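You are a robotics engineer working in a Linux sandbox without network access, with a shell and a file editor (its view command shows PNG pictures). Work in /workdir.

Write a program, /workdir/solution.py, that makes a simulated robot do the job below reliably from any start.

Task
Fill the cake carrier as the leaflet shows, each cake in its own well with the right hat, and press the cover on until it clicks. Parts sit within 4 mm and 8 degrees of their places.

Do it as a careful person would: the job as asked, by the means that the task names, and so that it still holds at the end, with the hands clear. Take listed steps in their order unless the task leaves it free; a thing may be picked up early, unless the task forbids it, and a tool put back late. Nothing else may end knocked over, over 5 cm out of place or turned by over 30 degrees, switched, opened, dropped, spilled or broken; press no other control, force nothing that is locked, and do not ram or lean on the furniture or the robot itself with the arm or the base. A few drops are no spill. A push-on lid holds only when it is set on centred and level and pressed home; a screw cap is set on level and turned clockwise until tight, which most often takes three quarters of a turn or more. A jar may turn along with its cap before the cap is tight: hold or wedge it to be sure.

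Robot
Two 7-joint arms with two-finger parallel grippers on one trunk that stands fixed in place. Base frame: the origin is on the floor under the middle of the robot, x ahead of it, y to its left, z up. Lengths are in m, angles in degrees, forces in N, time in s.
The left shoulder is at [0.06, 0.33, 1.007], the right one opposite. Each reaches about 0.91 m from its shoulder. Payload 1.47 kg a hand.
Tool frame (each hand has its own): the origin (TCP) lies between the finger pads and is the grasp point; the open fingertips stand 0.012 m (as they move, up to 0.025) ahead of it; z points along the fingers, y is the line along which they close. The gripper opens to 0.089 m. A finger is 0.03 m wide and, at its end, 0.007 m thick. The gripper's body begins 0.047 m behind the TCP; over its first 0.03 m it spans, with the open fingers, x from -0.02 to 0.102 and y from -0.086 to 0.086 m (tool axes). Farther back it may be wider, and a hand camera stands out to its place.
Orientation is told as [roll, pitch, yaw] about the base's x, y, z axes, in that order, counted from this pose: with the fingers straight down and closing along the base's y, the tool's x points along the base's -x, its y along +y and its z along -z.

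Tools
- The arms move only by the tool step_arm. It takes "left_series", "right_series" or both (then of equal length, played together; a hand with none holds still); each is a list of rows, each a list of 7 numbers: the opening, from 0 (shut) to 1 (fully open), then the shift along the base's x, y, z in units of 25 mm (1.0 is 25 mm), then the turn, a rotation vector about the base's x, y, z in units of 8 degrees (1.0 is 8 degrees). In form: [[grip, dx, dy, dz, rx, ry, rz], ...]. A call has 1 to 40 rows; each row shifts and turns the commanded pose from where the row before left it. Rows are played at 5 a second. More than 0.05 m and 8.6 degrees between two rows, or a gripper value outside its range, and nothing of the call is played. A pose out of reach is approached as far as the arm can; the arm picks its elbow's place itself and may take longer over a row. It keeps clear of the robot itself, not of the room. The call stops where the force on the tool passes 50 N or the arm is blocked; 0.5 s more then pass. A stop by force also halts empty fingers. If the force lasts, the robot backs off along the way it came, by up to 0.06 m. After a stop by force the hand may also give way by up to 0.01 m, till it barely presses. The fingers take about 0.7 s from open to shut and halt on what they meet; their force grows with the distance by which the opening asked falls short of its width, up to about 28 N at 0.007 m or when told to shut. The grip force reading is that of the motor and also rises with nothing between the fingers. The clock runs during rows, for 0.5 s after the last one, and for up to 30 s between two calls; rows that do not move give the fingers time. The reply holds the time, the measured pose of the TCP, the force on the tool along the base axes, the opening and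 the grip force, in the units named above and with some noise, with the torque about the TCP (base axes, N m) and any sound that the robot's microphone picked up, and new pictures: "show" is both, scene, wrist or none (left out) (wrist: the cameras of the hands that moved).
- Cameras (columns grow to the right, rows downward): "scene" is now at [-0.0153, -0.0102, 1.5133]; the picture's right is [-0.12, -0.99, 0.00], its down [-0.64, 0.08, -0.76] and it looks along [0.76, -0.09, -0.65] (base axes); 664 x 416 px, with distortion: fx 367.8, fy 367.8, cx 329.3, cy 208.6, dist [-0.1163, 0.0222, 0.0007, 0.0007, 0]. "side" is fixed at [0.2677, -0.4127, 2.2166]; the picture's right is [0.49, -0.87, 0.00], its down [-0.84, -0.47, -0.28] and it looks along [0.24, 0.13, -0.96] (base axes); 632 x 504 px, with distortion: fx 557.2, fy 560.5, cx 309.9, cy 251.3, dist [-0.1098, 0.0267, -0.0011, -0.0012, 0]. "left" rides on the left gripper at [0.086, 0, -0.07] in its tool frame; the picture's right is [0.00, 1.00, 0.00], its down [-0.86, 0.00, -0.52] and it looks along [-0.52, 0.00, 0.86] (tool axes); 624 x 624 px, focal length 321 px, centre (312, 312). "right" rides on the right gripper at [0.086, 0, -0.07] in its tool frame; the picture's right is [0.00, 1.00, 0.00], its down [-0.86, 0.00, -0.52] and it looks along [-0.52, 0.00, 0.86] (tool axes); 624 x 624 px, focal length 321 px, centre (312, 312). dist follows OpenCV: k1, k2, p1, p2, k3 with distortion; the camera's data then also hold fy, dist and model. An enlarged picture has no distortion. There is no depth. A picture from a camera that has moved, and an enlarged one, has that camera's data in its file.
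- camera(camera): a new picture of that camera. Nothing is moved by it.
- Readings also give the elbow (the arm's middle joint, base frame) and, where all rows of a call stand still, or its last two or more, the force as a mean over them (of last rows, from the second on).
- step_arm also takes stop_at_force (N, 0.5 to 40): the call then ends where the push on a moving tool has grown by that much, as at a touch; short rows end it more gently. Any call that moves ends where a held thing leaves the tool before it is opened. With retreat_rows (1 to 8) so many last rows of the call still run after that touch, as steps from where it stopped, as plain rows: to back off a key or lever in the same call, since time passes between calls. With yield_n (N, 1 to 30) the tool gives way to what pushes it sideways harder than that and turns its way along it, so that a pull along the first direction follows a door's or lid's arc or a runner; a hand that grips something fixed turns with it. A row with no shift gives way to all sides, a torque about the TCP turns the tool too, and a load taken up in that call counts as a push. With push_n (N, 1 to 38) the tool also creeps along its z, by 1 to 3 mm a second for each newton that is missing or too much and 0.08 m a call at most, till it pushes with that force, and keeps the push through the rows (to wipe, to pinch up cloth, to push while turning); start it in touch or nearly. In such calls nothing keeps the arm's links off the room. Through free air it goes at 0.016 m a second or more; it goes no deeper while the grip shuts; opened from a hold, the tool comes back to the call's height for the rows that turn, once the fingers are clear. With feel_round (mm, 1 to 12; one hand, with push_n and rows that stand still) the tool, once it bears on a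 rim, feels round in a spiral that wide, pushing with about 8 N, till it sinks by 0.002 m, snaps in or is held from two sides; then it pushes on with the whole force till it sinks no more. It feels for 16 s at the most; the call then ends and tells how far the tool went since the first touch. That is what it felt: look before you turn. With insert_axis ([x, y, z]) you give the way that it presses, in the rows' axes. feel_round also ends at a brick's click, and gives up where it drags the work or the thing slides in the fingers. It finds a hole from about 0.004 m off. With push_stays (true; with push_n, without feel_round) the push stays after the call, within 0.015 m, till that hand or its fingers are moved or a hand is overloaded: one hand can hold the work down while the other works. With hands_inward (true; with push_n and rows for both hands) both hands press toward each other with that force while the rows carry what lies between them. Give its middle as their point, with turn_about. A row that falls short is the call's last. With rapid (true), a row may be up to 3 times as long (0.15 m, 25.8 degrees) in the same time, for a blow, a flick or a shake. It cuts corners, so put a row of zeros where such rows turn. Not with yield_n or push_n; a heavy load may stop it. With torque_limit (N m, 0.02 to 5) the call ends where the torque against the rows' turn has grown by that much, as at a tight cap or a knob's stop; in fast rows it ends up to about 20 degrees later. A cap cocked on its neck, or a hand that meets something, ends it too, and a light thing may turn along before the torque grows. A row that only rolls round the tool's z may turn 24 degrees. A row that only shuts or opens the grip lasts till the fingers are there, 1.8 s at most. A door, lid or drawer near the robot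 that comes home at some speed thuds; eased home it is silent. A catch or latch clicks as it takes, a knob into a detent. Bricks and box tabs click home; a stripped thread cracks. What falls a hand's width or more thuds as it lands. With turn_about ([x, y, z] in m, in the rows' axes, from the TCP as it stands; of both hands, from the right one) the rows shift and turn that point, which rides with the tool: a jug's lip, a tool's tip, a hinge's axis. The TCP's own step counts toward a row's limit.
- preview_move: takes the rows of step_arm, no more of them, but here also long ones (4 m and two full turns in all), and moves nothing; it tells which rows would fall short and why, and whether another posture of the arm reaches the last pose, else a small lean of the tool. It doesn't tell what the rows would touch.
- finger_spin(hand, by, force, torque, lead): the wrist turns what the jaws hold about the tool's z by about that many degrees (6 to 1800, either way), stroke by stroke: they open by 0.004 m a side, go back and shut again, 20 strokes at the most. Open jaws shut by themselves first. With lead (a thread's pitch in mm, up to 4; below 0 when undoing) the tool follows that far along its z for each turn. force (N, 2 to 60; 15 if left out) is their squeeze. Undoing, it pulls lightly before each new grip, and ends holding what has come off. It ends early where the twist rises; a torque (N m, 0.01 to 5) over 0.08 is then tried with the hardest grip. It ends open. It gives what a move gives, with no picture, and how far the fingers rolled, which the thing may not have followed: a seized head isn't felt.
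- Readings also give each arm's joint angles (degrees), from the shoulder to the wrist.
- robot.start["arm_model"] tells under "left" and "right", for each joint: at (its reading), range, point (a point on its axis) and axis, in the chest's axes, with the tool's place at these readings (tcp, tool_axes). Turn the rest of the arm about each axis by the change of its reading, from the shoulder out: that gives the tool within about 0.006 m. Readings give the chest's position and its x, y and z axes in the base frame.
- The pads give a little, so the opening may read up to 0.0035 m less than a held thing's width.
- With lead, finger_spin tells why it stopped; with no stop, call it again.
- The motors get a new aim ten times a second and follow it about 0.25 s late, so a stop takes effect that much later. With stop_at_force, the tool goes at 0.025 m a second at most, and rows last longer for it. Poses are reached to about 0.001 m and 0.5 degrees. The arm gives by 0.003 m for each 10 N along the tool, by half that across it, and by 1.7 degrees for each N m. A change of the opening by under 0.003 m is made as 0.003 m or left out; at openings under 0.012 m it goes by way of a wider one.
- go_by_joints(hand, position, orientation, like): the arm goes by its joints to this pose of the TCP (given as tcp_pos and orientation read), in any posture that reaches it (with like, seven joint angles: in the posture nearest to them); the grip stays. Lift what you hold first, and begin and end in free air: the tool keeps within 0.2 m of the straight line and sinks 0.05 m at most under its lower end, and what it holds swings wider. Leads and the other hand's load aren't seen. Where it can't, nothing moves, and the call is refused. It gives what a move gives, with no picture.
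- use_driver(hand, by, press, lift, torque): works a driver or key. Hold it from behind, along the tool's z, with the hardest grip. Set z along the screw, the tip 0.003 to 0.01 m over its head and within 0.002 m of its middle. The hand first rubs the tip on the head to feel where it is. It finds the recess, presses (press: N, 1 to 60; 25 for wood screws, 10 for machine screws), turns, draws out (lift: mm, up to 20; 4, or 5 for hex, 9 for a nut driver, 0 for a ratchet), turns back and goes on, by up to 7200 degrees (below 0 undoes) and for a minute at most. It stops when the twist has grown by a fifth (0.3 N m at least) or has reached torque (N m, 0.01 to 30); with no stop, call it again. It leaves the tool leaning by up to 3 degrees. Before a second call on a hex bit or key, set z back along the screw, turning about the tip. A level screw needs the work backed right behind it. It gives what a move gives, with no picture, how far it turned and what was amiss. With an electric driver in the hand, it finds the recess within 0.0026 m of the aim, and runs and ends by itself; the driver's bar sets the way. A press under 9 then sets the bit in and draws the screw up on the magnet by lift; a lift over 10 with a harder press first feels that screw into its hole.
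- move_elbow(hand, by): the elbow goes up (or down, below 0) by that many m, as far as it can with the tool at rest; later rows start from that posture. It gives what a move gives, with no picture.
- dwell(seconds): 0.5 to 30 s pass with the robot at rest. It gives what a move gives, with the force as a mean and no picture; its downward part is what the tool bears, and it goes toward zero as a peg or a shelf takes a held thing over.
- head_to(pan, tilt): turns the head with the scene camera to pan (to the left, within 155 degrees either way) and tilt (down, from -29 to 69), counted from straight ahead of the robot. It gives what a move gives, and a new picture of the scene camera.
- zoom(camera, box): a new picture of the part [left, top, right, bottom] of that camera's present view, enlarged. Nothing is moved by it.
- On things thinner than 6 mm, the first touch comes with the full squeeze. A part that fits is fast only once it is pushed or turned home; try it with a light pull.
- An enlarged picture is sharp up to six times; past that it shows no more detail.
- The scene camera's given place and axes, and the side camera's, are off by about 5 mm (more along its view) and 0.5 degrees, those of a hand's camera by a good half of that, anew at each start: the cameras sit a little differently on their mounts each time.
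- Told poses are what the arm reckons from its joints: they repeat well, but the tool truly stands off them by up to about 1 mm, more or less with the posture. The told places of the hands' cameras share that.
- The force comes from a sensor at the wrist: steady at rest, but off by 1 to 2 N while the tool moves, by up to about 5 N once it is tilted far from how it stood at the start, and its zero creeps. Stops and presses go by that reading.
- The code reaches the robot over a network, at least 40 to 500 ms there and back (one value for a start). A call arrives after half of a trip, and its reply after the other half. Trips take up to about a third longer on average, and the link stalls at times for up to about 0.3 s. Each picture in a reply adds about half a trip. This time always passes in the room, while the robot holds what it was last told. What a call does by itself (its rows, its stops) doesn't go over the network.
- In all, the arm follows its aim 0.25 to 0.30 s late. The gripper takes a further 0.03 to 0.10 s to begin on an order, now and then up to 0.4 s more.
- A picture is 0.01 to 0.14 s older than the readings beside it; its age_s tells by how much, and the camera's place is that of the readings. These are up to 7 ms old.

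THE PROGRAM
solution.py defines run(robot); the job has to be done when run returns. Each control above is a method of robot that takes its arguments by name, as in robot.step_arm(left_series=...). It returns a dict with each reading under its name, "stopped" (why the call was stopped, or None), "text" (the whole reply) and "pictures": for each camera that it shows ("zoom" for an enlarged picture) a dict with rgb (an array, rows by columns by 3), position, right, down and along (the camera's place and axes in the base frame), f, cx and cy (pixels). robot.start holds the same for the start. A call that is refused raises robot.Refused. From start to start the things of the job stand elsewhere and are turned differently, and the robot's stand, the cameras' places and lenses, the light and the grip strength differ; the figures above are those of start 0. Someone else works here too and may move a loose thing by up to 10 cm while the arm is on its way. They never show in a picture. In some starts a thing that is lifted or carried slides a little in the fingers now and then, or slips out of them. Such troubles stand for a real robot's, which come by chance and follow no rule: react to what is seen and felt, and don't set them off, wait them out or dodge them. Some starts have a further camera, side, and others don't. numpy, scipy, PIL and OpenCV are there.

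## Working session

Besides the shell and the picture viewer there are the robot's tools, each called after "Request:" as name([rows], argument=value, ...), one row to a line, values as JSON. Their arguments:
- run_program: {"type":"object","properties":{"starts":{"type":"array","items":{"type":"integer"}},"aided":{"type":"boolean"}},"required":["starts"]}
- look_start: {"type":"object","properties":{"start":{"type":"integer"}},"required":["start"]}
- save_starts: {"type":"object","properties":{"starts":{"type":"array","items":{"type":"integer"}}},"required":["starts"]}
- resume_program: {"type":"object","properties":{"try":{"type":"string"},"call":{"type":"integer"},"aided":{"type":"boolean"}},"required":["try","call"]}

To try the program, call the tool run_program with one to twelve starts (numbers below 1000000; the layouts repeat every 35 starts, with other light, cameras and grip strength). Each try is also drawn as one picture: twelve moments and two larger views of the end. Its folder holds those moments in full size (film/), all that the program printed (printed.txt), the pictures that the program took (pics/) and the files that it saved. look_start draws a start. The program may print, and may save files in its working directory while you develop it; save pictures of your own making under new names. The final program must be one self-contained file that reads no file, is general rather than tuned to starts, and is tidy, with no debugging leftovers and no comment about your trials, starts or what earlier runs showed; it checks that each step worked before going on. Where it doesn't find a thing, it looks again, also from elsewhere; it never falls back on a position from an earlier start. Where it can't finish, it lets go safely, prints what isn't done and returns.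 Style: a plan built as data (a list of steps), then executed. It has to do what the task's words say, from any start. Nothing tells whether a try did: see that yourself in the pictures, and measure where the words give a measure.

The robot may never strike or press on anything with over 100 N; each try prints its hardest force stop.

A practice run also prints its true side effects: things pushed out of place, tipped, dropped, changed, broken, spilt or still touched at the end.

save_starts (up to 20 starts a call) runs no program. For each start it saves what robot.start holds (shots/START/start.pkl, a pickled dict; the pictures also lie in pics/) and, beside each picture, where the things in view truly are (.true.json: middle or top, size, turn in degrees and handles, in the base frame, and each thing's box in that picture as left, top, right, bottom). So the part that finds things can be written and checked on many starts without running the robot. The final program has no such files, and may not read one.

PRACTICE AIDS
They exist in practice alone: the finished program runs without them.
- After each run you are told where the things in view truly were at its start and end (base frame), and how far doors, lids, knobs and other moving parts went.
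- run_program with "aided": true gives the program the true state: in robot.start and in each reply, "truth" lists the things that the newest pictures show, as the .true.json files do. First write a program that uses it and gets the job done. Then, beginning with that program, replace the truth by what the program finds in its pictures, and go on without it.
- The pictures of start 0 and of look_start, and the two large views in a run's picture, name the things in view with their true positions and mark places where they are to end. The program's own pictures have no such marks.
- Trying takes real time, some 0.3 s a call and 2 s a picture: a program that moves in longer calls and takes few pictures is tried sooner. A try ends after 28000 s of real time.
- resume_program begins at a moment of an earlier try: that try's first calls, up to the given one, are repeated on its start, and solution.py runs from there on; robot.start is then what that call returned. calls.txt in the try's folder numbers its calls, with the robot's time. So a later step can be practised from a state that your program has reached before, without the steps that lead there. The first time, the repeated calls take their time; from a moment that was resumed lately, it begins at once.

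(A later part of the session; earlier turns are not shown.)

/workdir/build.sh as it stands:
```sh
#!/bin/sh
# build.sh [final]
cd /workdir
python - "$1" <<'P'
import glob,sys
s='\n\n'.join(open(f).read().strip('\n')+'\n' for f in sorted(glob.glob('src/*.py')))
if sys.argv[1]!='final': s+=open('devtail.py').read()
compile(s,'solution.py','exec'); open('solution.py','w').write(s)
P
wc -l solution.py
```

```bash
cd /workdir && cat src/e_room.py
```

```text
# ---------------------------------------------------------------- planning grips

@dataclass(eq=False)
class Grip:
    """The tool's pose in a thing's frame, the openings that go with it and how far it may be rolled."""
    pose: np.ndarray
    width: float
    squeeze: float
    approach: float
    release: float
    roll: float
    cost: float

    def balls(self, placing):
        return np.vstack([hand_balls(self.width), hand_balls(self.release if placing else self.approach)])

    def poses(self, thing, place, placing, eased=False):
        """The tool poses that have this grip on the thing at a place, from above and clear of the deck."""
        poses, balls = place.pose @ symmetries(thing.shape.turns or 36) @ self.pose, self.balls(placing)
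        poses = poses[(np.abs(poses[:, 2, 1]) < np.sin(np.radians(self.roll))) & (poses[:, 2, 2] < -0.08)]
        lacking = place.deck - (apply(poses, balls[:, :3])[..., 2] - balls[:, 3]).min(1)
        poses[:, 2, 3] += np.maximum(lacking, 0)
        return poses[lacking < 0.0003 + (max(place.sink + 0.003, 0.008 * placing) if eased else place.sink)]


def grips(height, jaws, leans, slides=(0.0,), depths=(0.006,), yaw=0, skew=0, cost=0.0, flip=False):
    """Grips on a point of the thing's axis that lies slide off the pads' middle and depth behind their tips.

    leans maps each lean to its cost; later slides and depths cost more than earlier ones.
    With flip, each also comes with the camera on the other side.
    """
    return [Grip(shift(z=height) @ turn(X, skew) @ tool(yaw, lean) @ shift(-slide, 0, depth - tip_ahead(jaws[0]))
                 @ turn(Z, half_turn), *jaws, cost + extra + 0.12 * i + 0.2 * j)
            for lean, extra in leans.items() for i, slide in enumerate(slides) for j, depth in enumerate(depths)
            for half_turn in (0, 180)[:1 + flip]]


# The width held; the openings to squeeze, to approach and to let go; the greatest roll.
TAB_ENDS = (0.06, 0, 0.08, 0.075, 30)
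TAB_FACES = (0.013, 0, 0.04, 0.03, 30)
HANDLE = (0.016, 0, 0.046, 0.04, 45)
HANDLE_ASKEW = (0.018, 0, 0.046, 0.04, 65)
CAKE = (0.046, 0.045, 0.066, 0.06, 13)
BAND = (0.024, 0.018, 0.038, 0.036, 25)
BAND_TIGHT = (0.024, 0.018, 0.032, 0.032, 35)
CONE = (0.015, 0.008, 0.028, 0.026, 35)
PICK = (0.003, 0, 0.012, 0.012, 45)
BLOCK = (0.05, 0, 0.075, 0.07, 5)
SHUT = (0, 0, 0, 0, 5)
# Grips that cost this much serve only to fetch a thing out of a place where no other grip gets at it.
AWKWARD = 6
GRIPS = {
    "insert": grips(0.034, TAB_ENDS, {10: 0, 25: 0, 35: 0.05, 45: 0.2}, yaw=90)
    + grips(0.034, TAB_FACES, {0: 0, 20: 0, 35: 0.05, 45: 0.2}),
    "cover": grips(0.136, HANDLE, {0: 0, 15: 0.1, 30: 0.4, 45: 1.2, 58: AWKWARD, 68: AWKWARD})
    + [grip for skew in (-56, -47, -36, -25, 25, 36, 47, 56) for grip in grips(
        0.136, HANDLE_ASKEW, {0: 0, 25: 0.2, 45: 0.5}, depths=(0.008,), skew=skew, cost=AWKWARD + abs(skew) / 20)],
    "cake": grips(0.028, CAKE, {10: 0.2, 25: 0, 35: 0.1, 45: 0.3, 70: 1}, (-0.002, -0.007), (0.006, 0.004)),
    "hat": grips(0.0045, BAND, {66: 0, 72: 0, 78: 0.05}, (-0.004, -0.007, -0.01), (0.004, 0.002))
    + grips(0.0065, BAND, {60: 0.2, 72: 0}, (-0.012,), (0.004,), cost=0.3)
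    + grips(0.0045, BAND, {92: 0, 105: 0, 120: 0.1, 135: 0.3}, (0.0, 0.008), (0.005, 0.0025), flip=True)
    + grips(0.0045, BAND, {92: 0, 105: 0}, (-0.01,), (0.003,), cost=0.3, flip=True)
    + grips(0.023, CONE, {60: 0, 90: 0, 110: 0}, (-0.013,), (0.004,), cost=2, flip=True)
    + grips(-0.009, PICK, {92: 0, 105: 0, 120: 0.1, 135: 0.2}, (0.009,), (0.006, 0.003), cost=2, flip=True)
    + grips(0.0045, BAND_TIGHT, dict.fromkeys(range(45, 140, 15), 0), (0, 0.008, -0.008, 0.013, -0.013), (0.002,),
            cost=AWKWARD, flip=True),
    "block": [replace(grip, pose=shift(x) @ grip.pose) for x in (0, -0.04, 0.04, -0.07, 0.07) for yaw in (0, 180)
              for grip in grips(0.014, BLOCK, {0: 0, 30: 0.1, 50: 0.3}, yaw=yaw, cost=15 * abs(x))],
}
PRESSES = grips(0, SHUT, {15: 0, 35: 0, 55: 0.2}, (-0.015,), (0,))
# What a hand keeps clear of the other one when both are at work.
BERTH = 0.022
COVER_RISE = 0.115


@dataclass
class Reach:
    """A hand at a thing: the tool's pose, and the arm's posture when it hovers above that."""
    hand: Hand
    grip: Grip
    pose: np.ndarray
    posture: np.ndarray
    cost: float
    helper: "Reach" = None


@dataclass
class Place:
    """Where a thing is or is to go: the fingers stay above the deck and may let it sink the last bit."""
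    pose: np.ndarray
    deck: float = TABLE_Z
    sink: float = 0.0
    host: Thing = None
    rise: float = 0.08


@dataclass
class Room:
    """The table with the things on it, and the ways to take hold of them."""
    hands: list
    table: np.ndarray = None
    things: list = field(default_factory=list)
    tried: list = field(default_factory=list)
    kept_free: list = field(default_factory=list)
    found: set = field(default_factory=set)

    def partner(self, hand):
        return next(one for one in self.hands if one is not hand)

    def boxes(self, hand, height=0.0, partner=None):
        """The table, barred up to a height above it, the wall, the trunk and the other arm (at home or as given).

        Until the tall things are found, all the room that they may take is barred too.
        """
        other = self.partner(hand)
        boxes = [(self.table @ shift(0.375, 0, -0.1), (0.375, 0.6, 0.1 + height), 0),
                 (self.table @ shift(0, 1.114, 0), (2, 0.5, 2), 0),
                 (shift(-0.3, 0, 0.6), (0.46, 0.5, 0.16), 0), (shift(-0.15, 0, 1), (0, 0, 0.6), 0.05)]
        boxes += partner or other.boxes(other.home, FULL_WIDTH, 0.045)
        tall = {"cover": (self.table @ shift(0.375, 0, 0), (0.375, 0.6, 0.18), 0),
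                "leaflet": (self.table @ shift(0.62, 0.15, 0), (0.22, 0.4, 0.35), 0)}
        return boxes + [part for kind, part in tall.items() if kind not in self.found]

    def others(self, *skip):
        return [part for thing in self.things if thing not in skip for part in thing.boxes()]

    def reach(self, hand, thing, grip, place, placing, like=None, partner=None):
        """The best way for a hand to have this grip on the thing at a place.

        With like, an earlier choice is brought up to date: the tool keeps about that turn and the margins are eased.
        """
        leeway = 0.0 if like is None else 0.0015
        poses, balls = grip.poses(thing, place, placing, like is not None), grip.balls(placing)
        poses = poses[norm(apply(poses, [-Arm.HAND * Z])[:, 0] - hand.shoulder) < 0.72]
        turned = np.zeros(len(poses)) if like is None else angle(poses, like)
        poses, turned = poses[turned < 16], turned[turned < 16]
        best = Reach(hand, grip, None, None, np.inf)
        if not len(poses):
            return best
        boxes = self.boxes(hand, partner=partner) + self.others(thing, place.host)
        boxes += place.host.boxes()[1:] if place.host else []
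        near, points = Solids(boxes[1:]), apply(poses, balls[:, :3])
        gaps = np.min([near.gap(points + Z * lift, balls[:, 3]) for lift in (0, 0.012, 0.03, 0.055)], 0)
        outward = unit((poses[:, :3, 3] - hand.shoulder) * (1, 1, 0))
        costs = 2 * np.exp(-np.abs(gaps) / 0.003) + 3 * poses[:, 2, 1] ** 2 + grip.cost + turned / 30
        costs += hand.overreach(place.pose[:3, 3])
        sights = unit(place.pose[:3, 3] - apply(poses, [CAMERA_AT])[:, 0] - Z * place.rise)
        costs += 8 * np.maximum(sights @ place.pose[:3, 2] - 0.75, 0) * (not placing)
        order = np.argsort(costs - (poses[:, :3, 2] * outward).sum(1) - 0.2 * (poses[:, :3, 0] * outward).sum(1))
        solids, tried = Solids(boxes), 0
        for k in order[gaps[order] > 0.0012 - leeway][:8]:
            low, strain = hand.posture(poses[k], balls, solids, bare=True)
            if low is not None:
                high, more = hand.posture(shift(z=place.rise) @ poses[k], balls, solids, low, 1.0, bare=True)
                cost = costs[k] + (strain + more) / 2
                if cost < best.cost:
                    best = Reach(hand, grip, poses[k], high, cost)
                tried += high is not None
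            if tried == 2:
                break
        return best

    def reaches(self, thing, place, placing, dearest=AWKWARD):
        """All that is feasible of the hands and grips, cheapest first; what was tried before costs more."""
        found = [self.reach(hand, thing, grip, place, placing)
                 for hand in self.hands for grip in GRIPS[thing.kind] if grip.cost < dearest]
        for one, old in itertools.product(found, self.tried):
            one.cost += (one.hand is old.hand) * (0.1 + 0.3 * np.exp(-angle(one.grip.pose, old.grip.pose) / 20))
        return sorted((one for one in found if one.cost < np.inf), key=lambda one: one.cost)

    def holder(self, thing):
        """The block, if the thing is a hat that sticks in it."""
        for block in self.things:
            if (thing.kind, block.kind) == ("hat", "block") and tilt(thing.pose) < 25:
                if (np.abs((inverse(block.pose) @ thing.pose)[:3, 3]) < (0.14, 0.025, 0.045)).all():
                    return block
        return None

    def gap(self, balls, *skip):
        """The clearance of some balls from the things on the table."""
        return Solids(self.others(*skip)).gap(balls[None, :, :3], balls[:, 3])[0]

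    def perched(self, thing):
        """Whether a loose cake or hat is so near to something else that it may well lie on that."""
        return thing.colour and not self.holder(thing) and self.gap(carried(thing.pose, thing.balls()), thing) < 0.003

    def afloat(self, thing):
        """Whether a cake or hat would have nothing to rest on where it seems to be."""
        balls = carried(thing.pose, thing.balls())
        return thing.colour and min(self.gap(balls, thing), (balls[:, 2] - balls[:, 3]).min() - TABLE_Z) > 0.015

    def helper(self, thing, pull):
        """The best way for the other hand to hold the block down while a hat is pulled out of it."""
        block, hand = self.holder(thing), self.partner(pull.hand)
        puller = pull.hand.boxes(pull.posture, pull.grip.approach, BERTH, Place.rise)
        hole, options = (inverse(block.pose) @ thing.pose)[0, 3], []
        for offset, grip in itertools.product((-0.1, -0.075, -0.055, 0.055, 0.075, 0.1), PRESSES):
            beyond = 0.14 - np.sign(offset) * (hole + offset)
            if beyond > 0.8 * abs(offset):
                place = Place(block.pose @ shift(hole + offset, 0, BLOCK_TOP), TABLE_Z + BLOCK_TOP, 0.003, block)
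                options.append(self.reach(hand, Thing("hat"), grip, place, False, partner=puller))
                options[-1].cost += abs(offset) / beyond
        return min(options, key=lambda one: one.cost)

    def site(self, thing):
        block = self.holder(thing)
        if block:
            return Place(thing.pose, TABLE_Z + BLOCK_TOP + 0.001, 0.002, block)
        covers = thing.kind == "cover" and any(other.kind == "base" and thing.is_over(other) for other in self.things)
        return Place(thing.pose, rise=COVER_RISE if covers else Place.rise)

    def picks(self, thing, dearest=AWKWARD):
        """The ways to pick a thing up, cheapest first; a wedged hat takes a grip on its band and a helper."""
        picks = self.reaches(thing, self.site(thing), False, dearest)
        if not (thing.wedged and self.holder(thing)):
            return picks
        pulls = [replace(one, helper=self.helper(thing, one)) for one in varied(picks) if one.grip.width == BAND[0]]
        for one in pulls:
            one.cost += one.helper.cost / 2
        return sorted((one for one in pulls if one.cost < np.inf), key=lambda one: one.cost)

    def move(self, thing, pose):
        """Take note that a thing has come to another pose, with what sticks in it."""
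        for rider in [one for one in self.things if self.holder(one) is thing]:
            rider.pose = pose @ inverse(thing.pose) @ rider.pose
        thing.pose = pose

    def without(self, absent):
        return replace(self, things=[thing for thing in self.things if thing not in absent])

    def effort(self, thing, goal, dearest):
        """The least cost of taking a thing up plus that of setting it down at the goal, whatever the grips."""
        ends = [self.picks(thing, dearest)] + ([self.reaches(thing, goal, True)] if goal else [])
        return sum(reaches[0].cost if reaches else np.inf for reaches in ends)

    def clearing(self, thing, goal, movable):
        """One of the movable things and a spot for it that help to get a thing to its goal, or two Nones."""
        absent = sorted(movable, key=lambda one: (one.kind != "block", -norm(one.middle - thing.middle)))
        dearest = AWKWARD if self.without(absent).effort(thing, goal, AWKWARD) < np.inf else np.inf
        for other in list(absent):
            rest = [one for one in absent if one is not other]
            if self.without(rest).effort(thing, goal, dearest) < np.inf:
                absent = rest
        if self.without(absent).effort(thing, goal, dearest) == np.inf:
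            return None, None
        between = np.mean([hand.shoulder for hand in self.hands], 0) + 0.42 * X
        for other in reversed(absent):
            room, home, options = self.without([one for one in absent if one is not other]), other.pose, []
            picks = varied(self.picks(other) or self.picks(other, np.inf))
            for spot in self.spots(other, between if other is self.holder(thing) else other.middle)[:1000]:
                cost = min((self.reach(one.hand, other, one.grip, spot, True).cost for one in picks), default=np.inf)
                if cost < np.inf:
                    self.move(other, spot.pose)
                    cost += room.effort(thing, goal, dearest)
                    self.move(other, home)
                options += [(cost, spot)] * int(cost < np.inf)
                if len(options) == 8:
                    break
            if options:
                return other, min(options, key=lambda option: option[0])[1]
        return None, None

    def hampers(self, coming, thing):
        """Whether something that is yet to come would meet a thing on its way down, or leave no grip for it."""
        balls = carried(thing.pose, thing.balls())
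        if Solids(coming.boxes()).gap(balls[:, :3] - np.outer((0, 0.015, 0.03), Z)[:, None], balls[:, 3]).min() < 0.001:
            return True
        if norm(coming.middle - thing.middle) > 0.16 or self.holder(thing):
            return False
        return not replace(self, things=self.things + [coming]).picks(thing) and bool(self.transfer(thing, None)[1])

    def spots(self, thing, towards):
        """Free places on the bare table, those with room round them and near a point first."""
        rest, balls = thing.shape.rests[0][0], thing.balls()
        rest = rest if thing.kind == "hat" else np.eye(4)
        centres = apply(self.table, grid(np.arange(0.07, 0.6, 0.04), np.arange(-0.52, 0.5, 0.04), 0))
        yaws = [0] if thing.kind == "cake" else np.arange(0, 360 / max(thing.shape.turns, 1), 30)
        poses = np.array([planar(x, y, yaw) @ rest for x, y, _ in centres for yaw in yaws])
        points = apply(poses, balls[:, :3])
        gaps = Solids(self.others(thing) + self.kept_free).gap(points, balls[:, 3])
        on_table = np.abs(apply(inverse(self.table), points.reshape(-1, 3)) - (0.375, 0, 0)) < (0.355, 0.58, 1)
        fine = (gaps > 0.01) & on_table.reshape(len(poses), -1).all(1)
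        order = np.argsort(norm(poses[:, :2, 3] - towards[:2]) - 6 * gaps)
        sink = 0.008 if thing.kind == "hat" else 0.002
        return [Place(poses[k], sink=sink) for k in order[fine[order]]]

    def viewpoint(self, point, distance, leans, earlier=()):
        """The hand and the posture that have a camera on a point most easily, from another side than earlier views."""
        options = [(np.inf, None, None)]
        for hand in self.hands:
            solids = Solids(self.boxes(hand, 0.1) + self.others())
            for (rank, lean), aside in itertools.product(enumerate(leans), (0, 25, -25, 70, -70)):
                yaw = heading(point - hand.shoulder) + aside
                place = point + apply(turn(Z, yaw) @ turn(Y, -lean - 8), [Z * distance])[0]
                if all(unit(place - point) @ unit(view.eye - point) < 0.95 for view in earlier):
                    posture, cost = hand.posture(camera_pose(place, yaw, lean), hand_balls(FULL_WIDTH), solids)
                    options.append((cost + rank + 0.3 * hand.parked + hand.overreach(point), hand, posture))
        return min(options, key=lambda option: option[0])[1:]

    def transfer(self, thing, goal):
        """How to pick a thing up and where to put it: (cost, reach, place), at the goal or at a spot on the way."""
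        easy = self.best_transfer(thing, goal, AWKWARD)
        return easy if easy[1] else self.best_transfer(thing, goal, np.inf)

    def best_transfer(self, thing, goal, dearest):
        picks = self.picks(thing, dearest)
        if not picks:
            return np.inf, None, None
        finals = self.reaches(thing, goal, True) if goal else []
        options = [(pick.cost + final.cost, pick, goal) for pick in picks for final in finals
                   if (pick.hand, pick.grip) == (final.hand, final.grip)]
        direct = min(options, key=lambda option: option[0], default=(np.inf, None, None))
        if direct[0] < 5 or (goal and not finals):
            return direct
        options, spots = [direct], self.spots(thing, (goal.pose if goal else thing.pose)[:3, 3])
        for k, spot in enumerate(spots[:1000]):
            if not k:
                picks = varied(pick for pick in picks if len(pick.grip.poses(thing, spot, True)))
                finals = varied(final for final in finals if len(final.grip.poses(thing, Place(spot.pose), False)))
            onward = min((final.cost + self.reach(final.hand, thing, final.grip, Place(spot.pose), False).cost
                          for final in finals), default=np.inf if goal else 0)
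            if onward < 7 and picks:
                cost, pick = min(((pick.cost + self.reach(pick.hand, thing, pick.grip, spot, True).cost, pick)
                                  for pick in picks), key=lambda option: option[0])
                if cost < np.inf:
                    options.append((2 + onward + cost / 2, pick, spot))
            if len(options) > 6:
                break
        return min(options, key=lambda option: option[0])


def varied(reaches):
    """The cheapest of each hand and turn of the grip among reaches sorted by cost."""
    kinds = {}
    for one in reaches:
        kinds.setdefault((one.hand, *np.round(one.grip.pose[:3, :3], 2).ravel()), one)
    return list(kinds.values())[:8]
```

```bash
cd /workdir && sed -n 1,330p src/f_job.py
```

```text
# ---------------------------------------------------------------- the job

# Where the cameras survey the table from: the hand, the place along the table and the lean. The first two are homes.
STATIONS = (("right", -0.42, 12), ("left", 0.38, 0), ("left", 0.1, 15), ("right", -0.17, -5))
# The least share of its edges by which a thing counts as found, and by which a known one counts as still there.
SEEN = {"base": 0.35, "insert": 0.35, "cover": 0.41, "block": 0.3, "sheet": 0.2, "leaflet": 0.3, "cake": 0.5,
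        "hat": 0.5}
SEEN_AGAIN = 0.35
# The share from which a part needs no closer look.
SURE = {"insert": 0.65, "cover": 0.55, "cake": 0.7, "hat": 0.7}
# The force that counts as a touch, and how far above its seat a part that has gone in may meet that.
TOUCH = {"insert": 6, "cover": 6, "block": 6, "cake": 3, "hat": 2.5}
ENTERED = {"insert": 0.004, "cover": 0.007, "cake": 0.009, "hat": 0.004}
# To draw a wedged hat out: the forces on the block and on the hat, and the opening that grips it.
HOLD_DOWN, PULL, PULL_SQUEEZE = 33, 15, 0.012
# For each kind on its seat: the height that the fingers stay above, how far it may sink, and the hovering height.
SEATING = {"insert": (0.022, 0, 0.08), "cake": (0.023, 0, 0.08), "hat": (0.0505, 0.008, 0.08),
           "cover": (0, 0, COVER_RISE)}
# The opening at which the camera sees enough between the fingers.
PEEP = 0.038
IN_HAND_SLACK = (0.004, 0.0005, 0.004, 1.5, 8, 1.5)
# Ways in which a thing may have swung or slid in the fingers.
SWAYS = [np.eye(4), shift(z=0.006), shift(x=-0.006)]
SWAYS += [turn(axis, way * degrees) for degrees in range(6, 31, 6) for axis in (X, Y) for way in (1, -1)]
SEATED_SLACK = (0.004, 0.004, 0.001, 1, 1, 1)
FREE_SLACK = (0.006, 0.006, 0.012, 12, 12, 12)
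# So many tries in a row may bring the job no further before it is given up.
TRIES = 6


@dataclass(eq=False)
class Step:
    """A part to be set on its seat, which is given in the frame of an earlier step's part."""
    kind: str
    colour: str = ""
    host: "Step" = None
    seat: np.ndarray = None
    thing: Thing = None

    def __str__(self):
        return f"{self.colour} {self.kind}".strip()

    @property
    def place(self):
        deck, sink, rise = SEATING[self.kind]
        return Place(self.host.thing.pose @ self.seat, TABLE_Z + deck, sink, self.host.thing, rise)


def make_plan(base, recipe, left, right):
    """The leaflet's steps; far wells come first, so that no hand reaches over what is already in place."""
    wells = apply(base.pose, WELLS)
    first = Step("base", thing=base)
    insert = Step("insert", host=first, seat=shift(z=FLOOR))
    cakes = [Step("cake", flavour, insert, shift(*well)) for well, (flavour, _) in zip(WELLS, recipe)]
    hats = [Step("hat", colour, cake, shift(z=CAKE_TOP)) for cake, (_, colour) in zip(cakes, recipe)]
    return [first, insert, *(cakes[i] for i in np.argsort(-norm(wells - left))),
            *(hats[i] for i in np.argsort(-norm(wells - right))), Step("cover", host=first, seat=shift(z=FLOOR))]


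@dataclass
class Load:
    """What a hand holds, and where it came from."""
    hand: Hand
    thing: Thing
    grip: Grip
    origin: Place


class Job:
    def __init__(self, robot):
        self.robot = robot
        self.hands = {}
        for name in ("left", "right"):
            self.hands[name] = Hand(robot, name, self.hands)
        self.room = Room(list(self.hands.values()))
        self.plan, self.views, self.earlier, self.load = [], [], [], None
        self.base = self.block_home = None
        self.chance = np.random.default_rng(0)

    # ---- moving about

    def partner_boxes(self, hand):
        other = self.room.partner(hand)
        return other.boxes(other.joints, other.opening, BERTH)

    def swing(self, hand, posture, opening):
        """Bring an arm to a posture through free air; the fingers close before it and open after it."""
        if hand.pose[2, 3] < TABLE_Z + 0.07:
            hand.lift(shift(z=Place.rise) @ hand.aim)
        hand.grip(min(hand.opening, opening))
        balls, thing = hand_balls(hand.opening), None
        if self.load and self.load.hand is hand:
            thing, grip = self.load.thing, self.load.grip
            balls = np.vstack([hand_balls(grip.width), carried(inverse(grip.pose), thing.balls())])
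        solids = Solids(self.room.boxes(hand, 0.055, self.partner_boxes(hand)) + self.room.others(thing))
        for via in hand.route(hand.joints, posture, balls, solids):
            hand.go(via)
        hand.grip(opening)

    def park(self, hand):
        if not hand.parked:
            self.swing(hand, hand.home, FULL_WIDTH)

    def travel(self, hand, posture, opening=FULL_WIDTH):
        self.park(self.room.partner(hand))
        self.swing(hand, posture, opening)

    # ---- looking

    def inspect(self, point, radius, distance, leans=(0, 15, 30, -25, 40), earlier=()):
        hand, posture = self.room.viewpoint(point, distance, leans, earlier)
        if posture is None:
            return None
        self.travel(hand, posture)
        return hand.zoom(point, radius)

    def sees(self, thing, *views, slack=None):
        """Measure a known thing anew, with what may lie before it masked out; tells whether it is there."""
        views = [view.copy() for view in views]
        for view, other in itertools.product(views, self.room.things):
            opaque = not other.shape.turns or (self.load and other is self.load.thing and other.kind != "cover")
            nearer = norm(other.middle - view.eye) < norm(thing.middle - view.eye) - 0.005
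            if other is not thing and opaque and (nearer or other.middle[2] > thing.middle[2] - 0.003):
                view.hide(other.hull())
        before = thing.pose
        seen = thing.measure(views, slack) > SEEN_AGAIN
        thing.pose = thing.pose if seen else before
        return seen

    def close_up(self, hand, thing):
        return hand.zoom(thing.middle, thing.radius + 0.015)

    def find_table(self):
        picture = self.robot.start["pictures"]["scene"]
        for pan, down in ((0, 45), (-15, 50), (15, 40), (0, 55)):
            table, score = find_table(View(picture, wood_gains(picture)))
            if score > 0.4:
                return table
            picture = self.robot.head_to(pan=pan, tilt=down)["pictures"]["scene"]
        raise Trouble("the table is not to be seen")

    def overview(self):
        """Pictures of the whole table, from a little elsewhere each time."""
        room, pictures = self.room, []
        room.table = self.find_table() if room.table is None else room.table
        self.earlier = (self.loose() + self.earlier)[:40]
        room.things, room.kept_free, room.found = [], [], set()
        for k, (name, y, lean) in enumerate(STATIONS):
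            hand, at = self.hands[name], np.array([0.15, y, 0.47])
            if self.views and k > 1:
                at += self.chance.uniform((-0.06, -0.12, -0.03), (0.06, 0.08, 0.03))
            at = np.maximum(apply(room.table, [at])[0], (0.42, -9, 0))
            poses = [camera_pose(at, heading(room.table[:, 0]) + aside, lean) for aside in (0, 12, -12)]
            options = [hand.posture(pose, hand_balls(FULL_WIDTH), Solids(room.boxes(hand))) for pose in poses]
            posture = min(options, key=lambda option: option[1])[0]
            if posture is not None:
                self.travel(hand, posture)
                hand.home = posture if k < 2 else hand.home
                pictures.append((hand, hand.picture()))
        if not self.views:
            for name, hand in self.hands.items():
                hand.calibrate([self.robot.start["pictures"][name]] + [one for h, one in pictures if h is hand])
        self.views = [hand.view(picture) for hand, picture in pictures]

    def guesses(self, part, count):
        """Where things like a part may be: as all pictures show it, as it was before, as single pictures show it."""
        area = apply(self.room.table, [[0.3, 0, 0]])[0], (0.4, 0.66)
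        yield from find(self.views, part, *area, count)
        for guess in (part.at(one.pose) for one in self.earlier if one.is_a(part)):
            self.sees(guess, *self.views)
            yield guess
        if part.kind in SEATING:
            singles = [one for view in self.views for one in find([view], part, *area, count + 2)]
            yield from sorted(singles, key=lambda one: -one.share)

    def look_closer(self, guess):
        """What near pictures show at a guess. It takes two unless the thing plainly lies on the table."""
        big, views = bool(guess.shape.turns), []
        area = guess.middle, (0.1, 0.1) if big else (0.045, 0.045)

        def look():
            view = self.inspect(guess.middle, *((0.25, 0.36) if big else (0.085, 0.25)), earlier=views)
            if view:
                for known in filter(guess.is_a, self.room.things):
                    view.hide(known.hull())
                views.append(view)
            return view

        if not look():
            return []
        found = find(views, guess, *area, 2)
        found = [thing for thing in found if thing.share > SURE[thing.kind] and not self.over_base(thing)]
        perched = list(filter(self.room.perched, found))
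        if perched or not found:
            look()
            found = [thing for thing in found if thing not in perched] + (self.fallen(guess, views, area) or perched)
        return [self.check_wedged(thing, views) for thing in found]

    def fallen(self, part, views, area):
        """The thing like a part that the pictures show best, however it lies, as a list of one or none."""
        odd = [(score, part.at(pose)) for score, pose in part.candidates(views, *area, 2, part.odd_rests())[:24]]
        seen = [(score, thing) for score, thing in odd
                if self.sees(thing, *views, slack=FREE_SLACK) and not self.room.afloat(thing)]
        return [thing for _, thing in sorted(seen, key=lambda one: -one[1].share - one[0] / 5)[:1]]

    def check_wedged(self, thing, views):
        """A hat that sticks in the block beside the holes is wedged."""
        block = self.room.holder(thing)
        if block:
            self.sees(block, *views)
            thing.wedged = norm((apply(block.pose, BLOCK_HOLES) - thing.pose[:3, 3])[:, :2]).min() > 0.0016
        return thing

    def over_base(self, thing):
        return self.base is not None and thing.is_over(self.base)

    def search(self, kind, colour="", count=1):
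        """Add so many loose things of a kind to the room; hats and parts that look doubtful get a closer look."""
        part, found, tried = Thing(kind, colour), [], []
        known = [thing for thing in self.room.things if thing.is_a(part)]

        def apart(thing, others, distance):
            return all(norm(thing.middle - other.middle) > distance for other in others)

        for guess in self.guesses(part, count + len(known)):
            if not apart(guess, known + found + tried, 0.03):
                continue
            tried.append(guess)
            doubtful = kind in SURE and (guess.share < SURE[kind] or tilt(guess.pose) > 12 or self.over_base(guess))
            for thing in self.look_closer(guess) if doubtful or kind == "hat" else [guess]:
                if len(found) < count and thing.share > SEEN[kind] and apart(thing, known + found, 0.02):
                    self.room.things.append(thing)
                    self.room.found.add(kind)
                    found.append(thing)
            if len(found) == count or len(tried) == count + 6:
                break
        return found

    def require(self, kind, colour="", count=1):
        found = self.search(kind, colour, count)
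        if len(found) < count:
            raise Trouble(f"no {Thing(kind, colour)} is to be seen")
        return found[0]

    def read_recipe(self, leaflet):
        plan_at = (leaflet.pose @ LEAFLET_PLAN)[:3, 3]
        for distance in (0.35, 0.28, 0.42):
            view = self.inspect(plan_at, 0.1, distance, (40, 25))
            recipe = read_leaflet(view, leaflet) if view else None
            if recipe:
                return recipe
        raise Trouble("the leaflet cannot be read")

    def survey(self):
        """Find everything, make the plan if there is none yet, and see which of its steps are done."""
        self.overview()
        leaflet = self.require("leaflet")
        for block in [self.require("block")] if self.block_home else self.search("block"):
            align(block, next((one for one in self.earlier if one.kind == "block"), block).pose)
        self.search("sheet")
        cover = self.require("cover")
        if self.over_base(cover):
            self.room.things += [step.thing for step in self.plan if step.thing]
            self.set_aside(cover)
            return self.survey()
        self.base = self.require("base")
        for view in self.views:
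            view.hide(apply(leaflet.pose @ LEAFLET_SHEET, grid((-0.21, 0.21), (0.015, 0.297), 0)))
        if not self.plan:
            shoulders = (hand.shoulder for hand in self.hands.values())
            self.plan = make_plan(self.base, self.read_recipe(leaflet), *shoulders)
        self.plan[0].thing = align(self.base, self.plan[0].thing.pose)
        for step in self.done():
            step.thing.pose = step.place.pose
            self.room.things.append(step.thing)
        self.views.append(self.review())
        wanted = [(step.kind, step.colour) for step in self.undone()[:-1]]
        for part in dict.fromkeys(wanted):
            self.require(*part, wanted.count(part))

    def review(self):
        """Look into the carrier from above: a step counts as done if its part is on its seat. Gives the picture."""
        view = self.inspect(self.base.middle, 0.17, 0.28)
        if not view or not self.sees(self.base, view):
            raise Trouble("the base is not where it was")
        for step in self.plan[1:-1]:
            thing, known = step.thing or Thing(step.kind, step.colour), bool(step.thing)
            self.room.things = [other for other in self.room.things if other is not thing]
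            step.thing = None
            if step.host.thing and self.seated(thing, step, view) and (known or self.confirm(thing, step, view)):
                step.thing = thing
                self.room.things.append(thing)
        return view

    def confirm(self, thing, step, view):
        """Whether a part that has turned up on its seat in a view plainly sits there, also as seen from the side."""
        if thing.share < SURE[thing.kind]:
            return False
        side = self.inspect(thing.middle, thing.radius + 0.015, 0.25, (15, 30, 0, -25), [view])
        return bool(side) and self.seated(thing, step, side) and thing.share > SEEN[thing.kind]

    def seated(self, thing, step, view):
        thing.pose = seat = step.place.pose
        fine = self.sees(thing, view, slack=SEATED_SLACK if thing.kind == "cake" else None)
        off = thing.pose[:3, 3] - seat[:3, 3]
        fine = fine and norm(off[:2]) < 0.004 and abs(off[2]) < 0.005 and tilt(thing.pose) < 8
        if fine:
            thing.pose = planar(*thing.pose[:2, 3], heading(thing.pose[:, 0]), seat[2, 3])
        return fine

    # ---- handling

    def pick(self, thing, goal):
        """Take a thing up; gives where to put it: at the goal, or at a spot from which it can be taken there."""
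        for _ in range(5):
            _, rough, place = self.room.transfer(thing, goal)
            if not rough:
                self.make_room(thing, goal)
                continue
            self.room.tried.append(rough)
            self.travel(rough.hand, rough.posture, rough.grip.approach)
            take = self.draw_out if rough.helper else self.seize
            if take(thing, rough):
                rough.hand.lift(shift(z=self.load.origin.rise) @ rough.hand.aim)
                return place
        raise Trouble(f"there is no way to take the {thing}")

    def seize(self, thing, rough):
        """From above a thing, measure it, go down and grip it; tells whether the chosen way was still free."""
```

```bash
cd /workdir && sed -n 331,640p src/f_job.py; cat devtail.py
```

```text
        hand, grip = rough.hand, rough.grip
        if hand.opening < PEEP and self.room.gap(carried(hand.pose, hand_balls(PEEP)), thing) > 0.003:
            hand.grip(PEEP)
        if not self.sees(thing, self.close_up(hand, thing)):
            raise Trouble(f"the {thing} is not where it was")
        hand.grip(grip.approach)
        site = self.room.site(thing)
        origin = Place(thing.pose, sink=0.002, rise=site.rise)
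        fine = self.room.reach(hand, thing, grip, site, False, rough.pose, self.partner_boxes(hand))
        if fine.cost == np.inf or norm(fine.pose[:3, 3] - rough.pose[:3, 3]) > 0.012:
            return False
        above = shift(z=origin.rise) @ fine.pose
        hand.line(above)
        if hand.lower(fine.pose, max(TOUCH[thing.kind], 3)) > 0.003:
            hand.lift(above)
            return False
        hand.grip(grip.squeeze)
        self.load = Load(hand, thing, grip, origin)
        if thing.kind == "block":
            self.block_home = self.block_home or origin
        if not self.holding() or abs(hand.read("width") - grip.width) > 0.004:
            self.release(above)
            raise Trouble(f"the grip on the {thing} missed")
        return True

    def hold_down(self, block, press):
        """Bear on the block with shut fingers."""
        hand = press.hand
        self.block_home = self.block_home or Place(block.pose, sink=0.002)
        self.swing(hand, press.posture, 0)
        hand.line(shift(z=Place.rise) @ press.pose, rest=2)
        if abs(hand.lower(shift(z=-0.01) @ press.pose, 4) - 0.01) > 0.005:
            raise Trouble(f"the {block} is not where it was")
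        hand.bear_down(HOLD_DOWN)

    def draw_out(self, hat, rough):
        """Ease a wedged hat out of the block with a gentle, steady pull, gripping it anew as it comes."""
        hand = rough.hand
        self.hold_down(self.room.holder(hat), rough.helper)
        for _ in range(12):
            if not self.seize(hat, rough):
                return False
            hand.grip(PULL_SQUEEZE)
            start, idle = hand.pose, hand.read("contact_force")[2]
            rough = replace(rough, pose=start)
            for _ in range(10):
                rough.helper.hand.bear_down(HOLD_DOWN)
                hand.bear(idle - PULL)
                if not self.holding():
                    break
                if hand.pose[2, 3] > start[2, 3] + 0.018:
                    return True
            hand.line(hand.pose, 0.004)
            self.release(shift(z=Place.rise) @ start)
        raise Trouble(f"the {hat} does not come out of the block")

    def carry(self, thing, goal):
        """Take a thing up with a grip that can set it down at the goal, by way of other spots if need be."""
        self.clear(thing, goal)
        for _ in range(3):
            place = self.pick(thing, goal)
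            if place is goal:
                return
            self.release(self.set_down(place))
        raise Trouble(f"no grip takes the {thing} to its place")

    def bring(self, thing, goal):
        self.carry(thing, goal)
        self.release(self.set_down(goal))

    def set_aside(self, thing):
        self.room.kept_free.append((shift(*self.base.middle), (0, 0, 0), 0.18))
        self.release(self.set_down(self.pick(thing, None)))
        self.room.kept_free = []

    def shut_in(self, thing):
        """Whether the cakes and hats that are in place keep the hands from a loose part."""
        parts = [step.thing for step in self.done() if step.colour]
        room = self.room.without(self.movable(thing))
        return bool(parts and not room.transfer(thing, None)[1] and room.without(parts).transfer(thing, None)[1])

    def dig_out(self, stray):
        """Set aside a part that has fallen into or behind the carrier, after those that leave the fingers no room."""
        while self.shut_in(stray):
            done = sorted(self.done(), key=lambda step: norm(step.thing.middle - stray.middle - 0.2 * Z))
            topmost = (step for step in done if step.colour and not any(other.host is step for other in done))
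            step = next((step for step in topmost if self.room.transfer(step.thing, None)[1]), None)
            if not step:
                break
            neighbour, step.thing = step.thing, None
            self.set_aside(neighbour)
        self.set_aside(stray)

    def make_room(self, thing, goal):
        """Move what keeps the hands from a thing or its goal; that may be the block in which it is wedged."""
        other, spot = self.room.clearing(thing, goal, self.movable(thing))
        if not spot:
            raise Trouble(f"there is no way to take the {thing}")
        self.bring(other, spot)

    def holding(self):
        hand = self.load.hand

        def felt():
            return hand.read("width") > 0.0015 and hand.read("finger_force") > 0.8

        for _ in range(2):
            if not felt():
                hand.line(hand.aim, rest=3)
        return felt()

    def check_hold(self):
        if not self.holding():
            raise Trouble(f"the {self.load.thing} slipped out of the fingers")

    def release(self, above):
        hand, grip = self.load.hand, self.load.grip
        self.load = None
        hand.grip(grip.release)
        hand.lift(above)

    def measure_hold(self):
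        """See how the held thing really lies in the fingers."""
        load = self.load
        thing = load.thing
        thing.pose = load.hand.pose @ inverse(load.grip.pose)
        view = self.close_up(load.hand, thing)
        self.check_hold()
        across = load.grip.pose[:3, 1]
        squashed = frame(np.eye(3) - thing.shape.squash * np.outer(across, across))
        pinch, fits = shift(z=tip_ahead(load.grip.width) - 0.005), []
        for sway in SWAYS:
            for first_reach in (0.003, 0.008):
                pose = view.tool @ pinch @ sway @ inverse(load.grip.pose @ pinch) @ squashed
                for reach in (first_reach, 0.003):
                    pose, share = fit([view], thing.shape.edges, pose, IN_HAND_SLACK, np.geomspace(reach, 0.001, 4),
                                      view.tool[:3, :3])
                fits.append((share + 0.05 * (sway is SWAYS[0]), pose))
            share, pose = max(fits, key=lambda one: one[0])
            if share > 0.65:
                break
        if share > SEEN_AGAIN:
            thing.pose, thing.share = pose @ inverse(squashed), share
            load.grip = replace(load.grip, pose=inverse(thing.pose) @ view.tool)
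        return share > SEEN_AGAIN

    def set_down(self, place):
        """Lower the held thing onto a place, or onto the seat of a step; gives the pose to withdraw to."""
        load, step = self.load, place if isinstance(place, Step) else None
        hand, thing = load.hand, load.thing
        place = step.place if step else place
        rough = None
        for _ in range(5):
            self.check_hold()
            if not rough:
                rough = self.room.reach(hand, thing, load.grip, place, True)
                if rough.cost == np.inf:
                    break
                self.travel(hand, rough.posture, hand.opening)
            if not self.measure_hold() and step:
                raise Trouble(f"the {thing} is not to be seen in the fingers")
            if step:
                self.check_host(hand, place.host)
                place = step.place
            fine = self.room.reach(hand, thing, load.grip, place, True, rough.pose)
            if fine.cost == np.inf:
                rough = None
                continue
            above = shift(z=place.rise) @ fine.pose
            hand.line(above)
            self.check_hold()
            short = hand.lower(fine.pose, TOUCH[thing.kind])
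            self.check_hold()
            if short < (ENTERED[thing.kind] if step else 0.009):
                thing.pose = load.origin.pose
                self.room.move(thing, place.pose)
                return above
            hand.lift(above)
        raise Trouble(f"the {thing} does not go into its place")

    def check_host(self, hand, host):
        """Measure what the held thing is to be set on; the other hand looks where the insert hides the base."""
        if self.load.thing.kind == "insert":
            twin = host.at(host.pose)
            there = self.sees(twin, self.close_up(self.room.partner(hand), twin))
            there = there and norm(twin.middle - host.middle) < 0.008 and angle(twin.pose, host.pose) < 3
        else:
            there = self.sees(host, self.close_up(hand, host), slack=LEVEL_SLACK)
        if not there:
            raise Trouble(f"the {host} is not where it was")

    def press(self):
        """Press the held cover down until it clicks."""
        hand = self.load.hand
        for force in (30, 36, 40):
            hand.line(shift(z=-0.045) @ hand.aim, 0.002, stop_at_force=force)
            if "snap" in hand.reply["text"]:
                return True
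        return False

    def clear(self, thing, place):
        """Set aside the parts that lie where a thing is to go, or that it would shut in."""
        coming = thing.at(place.pose)
        for other in self.loose():
            if other is not thing and other.kind in SEATING and self.room.hampers(coming, other):
                self.room.kept_free = coming.boxes()
                self.set_aside(other)

    def loose(self):
        placed = [step.thing for step in self.plan]
        return [thing for thing in self.room.things if thing not in placed]

    def movable(self, thing):
        return [other for other in self.loose() if other is not thing and other.kind in GRIPS]

    def do(self, step):
        choice = [thing for thing in self.loose() if thing.is_a(step)]
        thing = min(choice, key=lambda one: self.room.transfer(one, step.place)[0]) if choice[1:] else choice[0]
        self.carry(thing, step.place)
        hand, above = self.load.hand, self.set_down(step)
        if step.kind == "cover" and self.press():
            step.thing = thing
        self.release(above)
        if step.kind != "cover" and self.seated(thing, step, self.close_up(hand, thing)):
            step.thing = thing
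        if not step.thing:
            raise Trouble(f"the {thing} does not sit right")
        self.room.tried = []

    def put_block_back(self):
        for block in (thing for thing in self.room.things if thing.kind == "block" and self.block_home):
            off = inverse(self.block_home.pose) @ block.pose
            if norm(off[:3, 3]) > 0.02 or angle(off, np.eye(4)) > 10:
                self.bring(block, self.block_home)

    def check_cover(self):
        """Glance at the loose cover: it is tall enough to be in the arms' way if it has been moved."""
        for cover in (thing for thing in self.loose() if thing.kind == "cover"):
            hand = min(self.hands.values(), key=lambda one: norm(one.tool_pose(one.home)[:3, 3] - cover.middle))
            self.park(hand)
            if not self.sees(cover, self.close_up(hand, cover)):
                raise Trouble("the cover is not where it was")

    def done(self):
        return [step for step in self.plan[1:] if step.thing]

    def undone(self):
        return [step for step in self.plan if not step.thing]

    def work(self):
        self.survey()
        for thing in self.loose():
            if thing.colour and (self.over_base(thing) or self.shut_in(thing)):
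                self.dig_out(thing)
        for step in self.undone():
            if step.kind == "cover":
                self.put_block_back()
                self.review()
                if self.undone() != [step]:
                    raise Trouble(f"the {self.undone()[0]} has left its place")
            self.do(step)
            self.check_cover()

    def let_go(self):
        """Put down what is held, where it came from or wherever there is room, and bring both arms home."""
        if self.load and self.holding():
            load = self.load
            places = [load.origin] + self.room.spots(load.thing, load.origin.pose[:3, 3])[:300]
            places = (place for place in places
                      if self.room.reach(load.hand, load.thing, load.grip, place, True).cost < np.inf)
            for place in itertools.islice(places, 3):
                try:
                    self.release(self.set_down(place))
                    break
                except Trouble as trouble:
                    print(trouble)
        if self.load:
            hand = self.load.hand
            above = shift(z=max(TABLE_Z + 0.12 - hand.pose[2, 3], 0)) @ hand.pose
            if self.holding():
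                hand.line(shift(z=-0.25) @ hand.pose, 0.002, stop_at_force=3)
            self.earlier.insert(0, self.load.thing.at(planar(*hand.pose[:2, 3], 0)))
            self.release(above)
        for hand in sorted(self.hands.values(), key=lambda hand: hand.parked):
            self.park(hand)


def align(thing, like):
    """The thing, which looks the same from both ends, told by the pose that is nearer to an earlier one."""
    poses = thing.pose @ symmetries(2)
    thing.pose = poses[angle(poses, like).argmin()]
    return thing


def run(robot):
    job, fewest, tries = Job(robot), np.inf, 0
    while fewest and tries < TRIES:
        for task in (job.work, job.let_go):
            try:
                task()
            except (Trouble, robot.Refused) as trouble:
                print(trouble)
        tries += 1
        if job.plan and len(job.undone()) < fewest:
            fewest, tries = len(job.undone()), 0
    if fewest:
        print("Not in place:", ", ".join(map(str, job.undone())) or "everything")
    else:
        print("The carrier is filled and its cover has clicked home.")

# ======================= DEV instrumentation
import pickle as _pk, time as _tm, traceback as _tb, os as _os
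np.set_printoptions(precision=4,suppress=True,linewidth=170)
_LOG=open('log.txt','w',buffering=1); _T={'truth':[],'t':0,'n':0,'v':0}
def log(*a): print(f"[{_T['n']} {_T['t']:.0f}s]",*a,file=_LOG)
_print=print
def print(*a,**k):
    if 'file' in k: return _print(*a,**k)
    _print(f"[{_T['n']} {_T['t']:.0f}s]",*a); log('PRINT',*a)
class _Proxy:
    def __init__(s,r): s._r=r; s.start=r.start; s.Refused=r.Refused
    def __getattr__(s,n):
        f=getattr(s._r,n)
        def g(**k):
            r=f(**k); _T['n']+=1; _T['t']=r.get('time_s',_T['t'])
            if r.get('truth'):
                _T['truth']=r['truth']; K=_T.setdefault('K',{})
                for t in r['truth']:
                    if t['name'].split()[-1] in('cover','base','block','sheet','leaflet'):
                        if t['name'] in K and norm(np.subtract(K[t['name']],t['centre']))>.006 and not _T.get('last'): log('  MOVED',t['name'],K[t['name']],t['centre'])
                        K[t['name']]=t['centre']
            h=[l for l in r['text'].split('\n') if 'heard' in l]
            if r.get('stopped') or h: log('  !',n,str(r.get('stopped'))[:110],h,[r.get(x+'_contact_force') for x in('left','right')])
            return r
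        return g
_NM={'base':'carrier base','insert':'insert','cover':'cover','block':'block','cake':'cake','hat':'hat pick','leaflet':'leaflet','sheet':'sheet'}
_U={'base':.011,'insert':.021,'cover':.071,'block':.012,'cake':.023,'hat':.016,'leaflet':0,'sheet':.002}
def _err(th):
    c=apply(th.pose,[[0,0,_U[th.kind]]])[0]; T=[t for t in _T['truth'] if _NM[th.kind] in t['name'] and th.colour in t['name']]
    s=f"{th} q{th.share:.2f} at {c.round(3)} tilt {tilt(th.pose):.0f}"
    if T:
        t=min(T,key=lambda t:norm(c-t['centre'])); s+=f" err {((c-t['centre'])*1000).round(1)} ttilt {t['tilt']}"
        if th.shape.turns==2: s+=f" dyaw {(heading(th.pose[:,0])-t['yaw']+45)%90-45:.1f}"
    return s
def _save(view,th,tag):
    _T['v']+=1; im=np.ascontiguousarray(np.clip(view.rgb*(0.6+0.4*view.open[...,None]),0,255).astype(np.uint8))
    for e in th.shape.edges:
        p,_=e.trace(view,th.pose)
        if len(p):
            for u in view.project(apply(th.pose,p)):
                if np.abs(u).max()<2000: cv2.circle(im,(int(u[0]),int(u[1])),1,(255,0,255),-1)
    _os.makedirs('v',exist_ok=True); n=f"v/{_T['n']:04d}_{tag}_{str(th).replace(' ','_')}"
    cv2.imwrite(n+'.jpg',im[:,:,::-1])
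    _pk.dump(dict(rgb=np.clip(view.rgb,0,255).astype(np.uint8),pose=view.pose,tool=view.tool,focal=view.focal,centre=view.centre,open=view.open.astype(np.uint8),thing=(th.kind,th.colour,th.pose),truth=_T['truth']),open(n+'.pkl','wb'))
def _wrap(cls,name,after=None,before=None):
    f=getattr(cls,name)
    def g(s,*a,**k):
        if before: before(s,*a,**k)
        r=f(s,*a,**k)
        if after: after(r,s,*a,**k)
        return r
    setattr(cls,name,g)
def _d(p): return f"{p.hand.name} lean {tilt(p.grip.pose@FINGERS_DOWN):.0f} w{p.grip.width} cost {p.cost:.1f} tool-tilt {tilt(p.pose@FINGERS_DOWN):.0f}" if p and p.cost<np.inf else 'NONE'
def _sees(r,s,th,*views,slack=None):
    if slack is FREE_SLACK: _T['vs']=views; return
    if not r and th not in s.room.things and sys._getframe(3).f_code.co_name=='review' and not sys._getframe(3).f_locals['known']: return
    log('  sees',r,_err(th)); _save(views[0],th,'sees' if r else 'MISS')
import sys
def _lc0(s,g): _T['vs']=None; _T['ins']=[]
def _lc(r,s,g):
    log('  closer',g,g.middle.round(3),len(_T['ins']),[_err(t) for t in r])
    for k,v in enumerate(_T['ins']): _save(v,r[0] if r else g,'closer' if len(_T['ins'])==1 else f'stereo{k}')
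_wrap(Job,'look_closer',_lc,_lc0)
_wrap(Job,'inspect',lambda r,s,*a,**k:r and _T.setdefault('ins',[]).append(r))
_wrap(Job,'dig_out',None,lambda s,t:(log('DIG OUT',t),_dump(s,'dig')))
_wrap(Job,'sees',_sees)
_wrap(Job,'search',lambda r,s,*a,**k:[log('  found',_err(t)) for t in r])
_wrap(Job,'read_recipe',lambda r,s,*a:log('recipe',r))
_wrap(Job,'survey',None,lambda s:log('SURVEY'))
_wrap(Job,'review',None,lambda s:log('REVIEW'))
_wrap(Job,'let_go',None,lambda s:log('LET GO'))
def _dump(s,tag): _os.makedirs('st',exist_ok=True); _pk.dump(dict(table=s.room.table,things=[(t.kind,t.colour,t.pose) for t in s.room.things],homes={n:h.home for n,h in s.hands.items()},joints={n:h.joints for n,h in s.hands.items()},plan=[(x.kind,x.colour,s.plan.index(x.host) if x.host else None,x.seat,s.room.things.index(x.thing) if x.thing in s.room.things else None) for x in s.plan],start={k:v for k,v in s.robot.start.items()} if tag=='insert' else None),open(f"st/{_T['n']:04d}_{tag}.pkl",'wb'))
_wrap(Job,'do',None,lambda s,st:(log('DO',st),_dump(s,st.kind)))
_wrap(Room,'transfer',lambda r,s,th,goal:log(f'  transfer {th} {th.middle.round(3)} {r[0]:.1f}',_d(r[1]),'' if r[2] is goal or r[2] is None else f'via {r[2].pose[:3,3].round(3)}'))
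_wrap(Hand,'lower',lambda r,s,pose,f:log(f"  lower short {r*1000:.1f} xy {((s.pose-pose)[:2,3]*1000).round(1)} ang {angle(s.pose,pose):.1f} F {s.read('contact_force')} w {s.read('width')}"))
_wrap(Hand,'calibrate',lambda r,s,p:log('  calib',s.name,((s.mount-s.told_mount)[:3,3]*1000).round(1),s.gains))
_wrap(Job,'release',None,lambda s,a:s.load.thing.kind=='cover' and log('  release w',s.load.hand.read('width')))
_wrap(Job,'set_aside',None,lambda s,t:log('SET ASIDE',t))
_wrap(Job,'holding',lambda r,s:(not r) and log('  NOT HOLDING',s.load.hand.read('width'),s.load.hand.read('finger_force')))
_wrap(Job,'hold_down',lambda r,s,b,p:log('  HOLD DOWN',_d(p),p.pose[:3,3],p.hand.read('contact_force'),((p.hand.aim-p.hand.pose)[:3,3]*1000).round(1)))
_wrap(Room,'clearing',lambda r,s,*a:log('  CLEARING',r[0],r[1] and (r[1].pose[:3,3],heading(r[1].pose[:,0]))))
def _go(r,s,q,splits=4):
    if splits==4 and np.abs(s.joints-q).max()>.15: log('  POSTURE OFF',s.name,np.degrees(q).round(),np.degrees(s.joints-q).round())
_wrap(Hand,'go',_go)
_wrap(Arm,'route',lambda r,s,*a:len(a)>4 and log('  route eased',s.name,len(r),a[4]))
def _cu(r,s,hand,th): _T['view']=r
_wrap(Job,'close_up',_cu)
def _mh0(s): _T['g']=s.load.grip.pose
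def _mh(r,s):
    L=s.load; d=inverse(L.grip.pose)@_T['g']; c=lambda g:apply(inverse(g),[[0,0,_U[L.thing.kind]]])[0]
    log('  hold',r,_err(L.thing),'shift',((c(L.grip.pose)-c(_T['g']))*1000).round(1),Rotation.from_matrix(d[:3,:3]).as_rotvec(degrees=True).round(1),'w',L.hand.read('width'),L.hand.read('finger_force')); _save(_T['view'],L.thing,'hold' if r else 'MISShold')
_wrap(Job,'measure_hold',_mh,_mh0)
_find=find
def find(views,part,centre,half,count):
    r=_find(views,part,centre,half,count)
    if half[0]>.1: log('  guesses',part,[(t.middle.round(3).tolist(),round(float(t.share),2)) for t in r])
    return r
_ft=find_table
def find_table(v):
    r=_ft(v); log('table',r[0][:3,3],r[1]); return r
_run=run
def run(robot):
    t=_tm.time()
    try: _run(_Proxy(robot))
    except Exception: _print(_tb.format_exc()[-1500:])
    _print(f"calls {_T['n']} sim {_T['t']:.0f}s real {_tm.time()-t:.0f}s cpu {_tm.process_time():.0f}s mem {__import__('resource').getrusage(0).ru_maxrss//1000}")
TRIES=int(4)
```

```bash
cd /workdir && ./build.sh
```

```text
2068 solution.py
```

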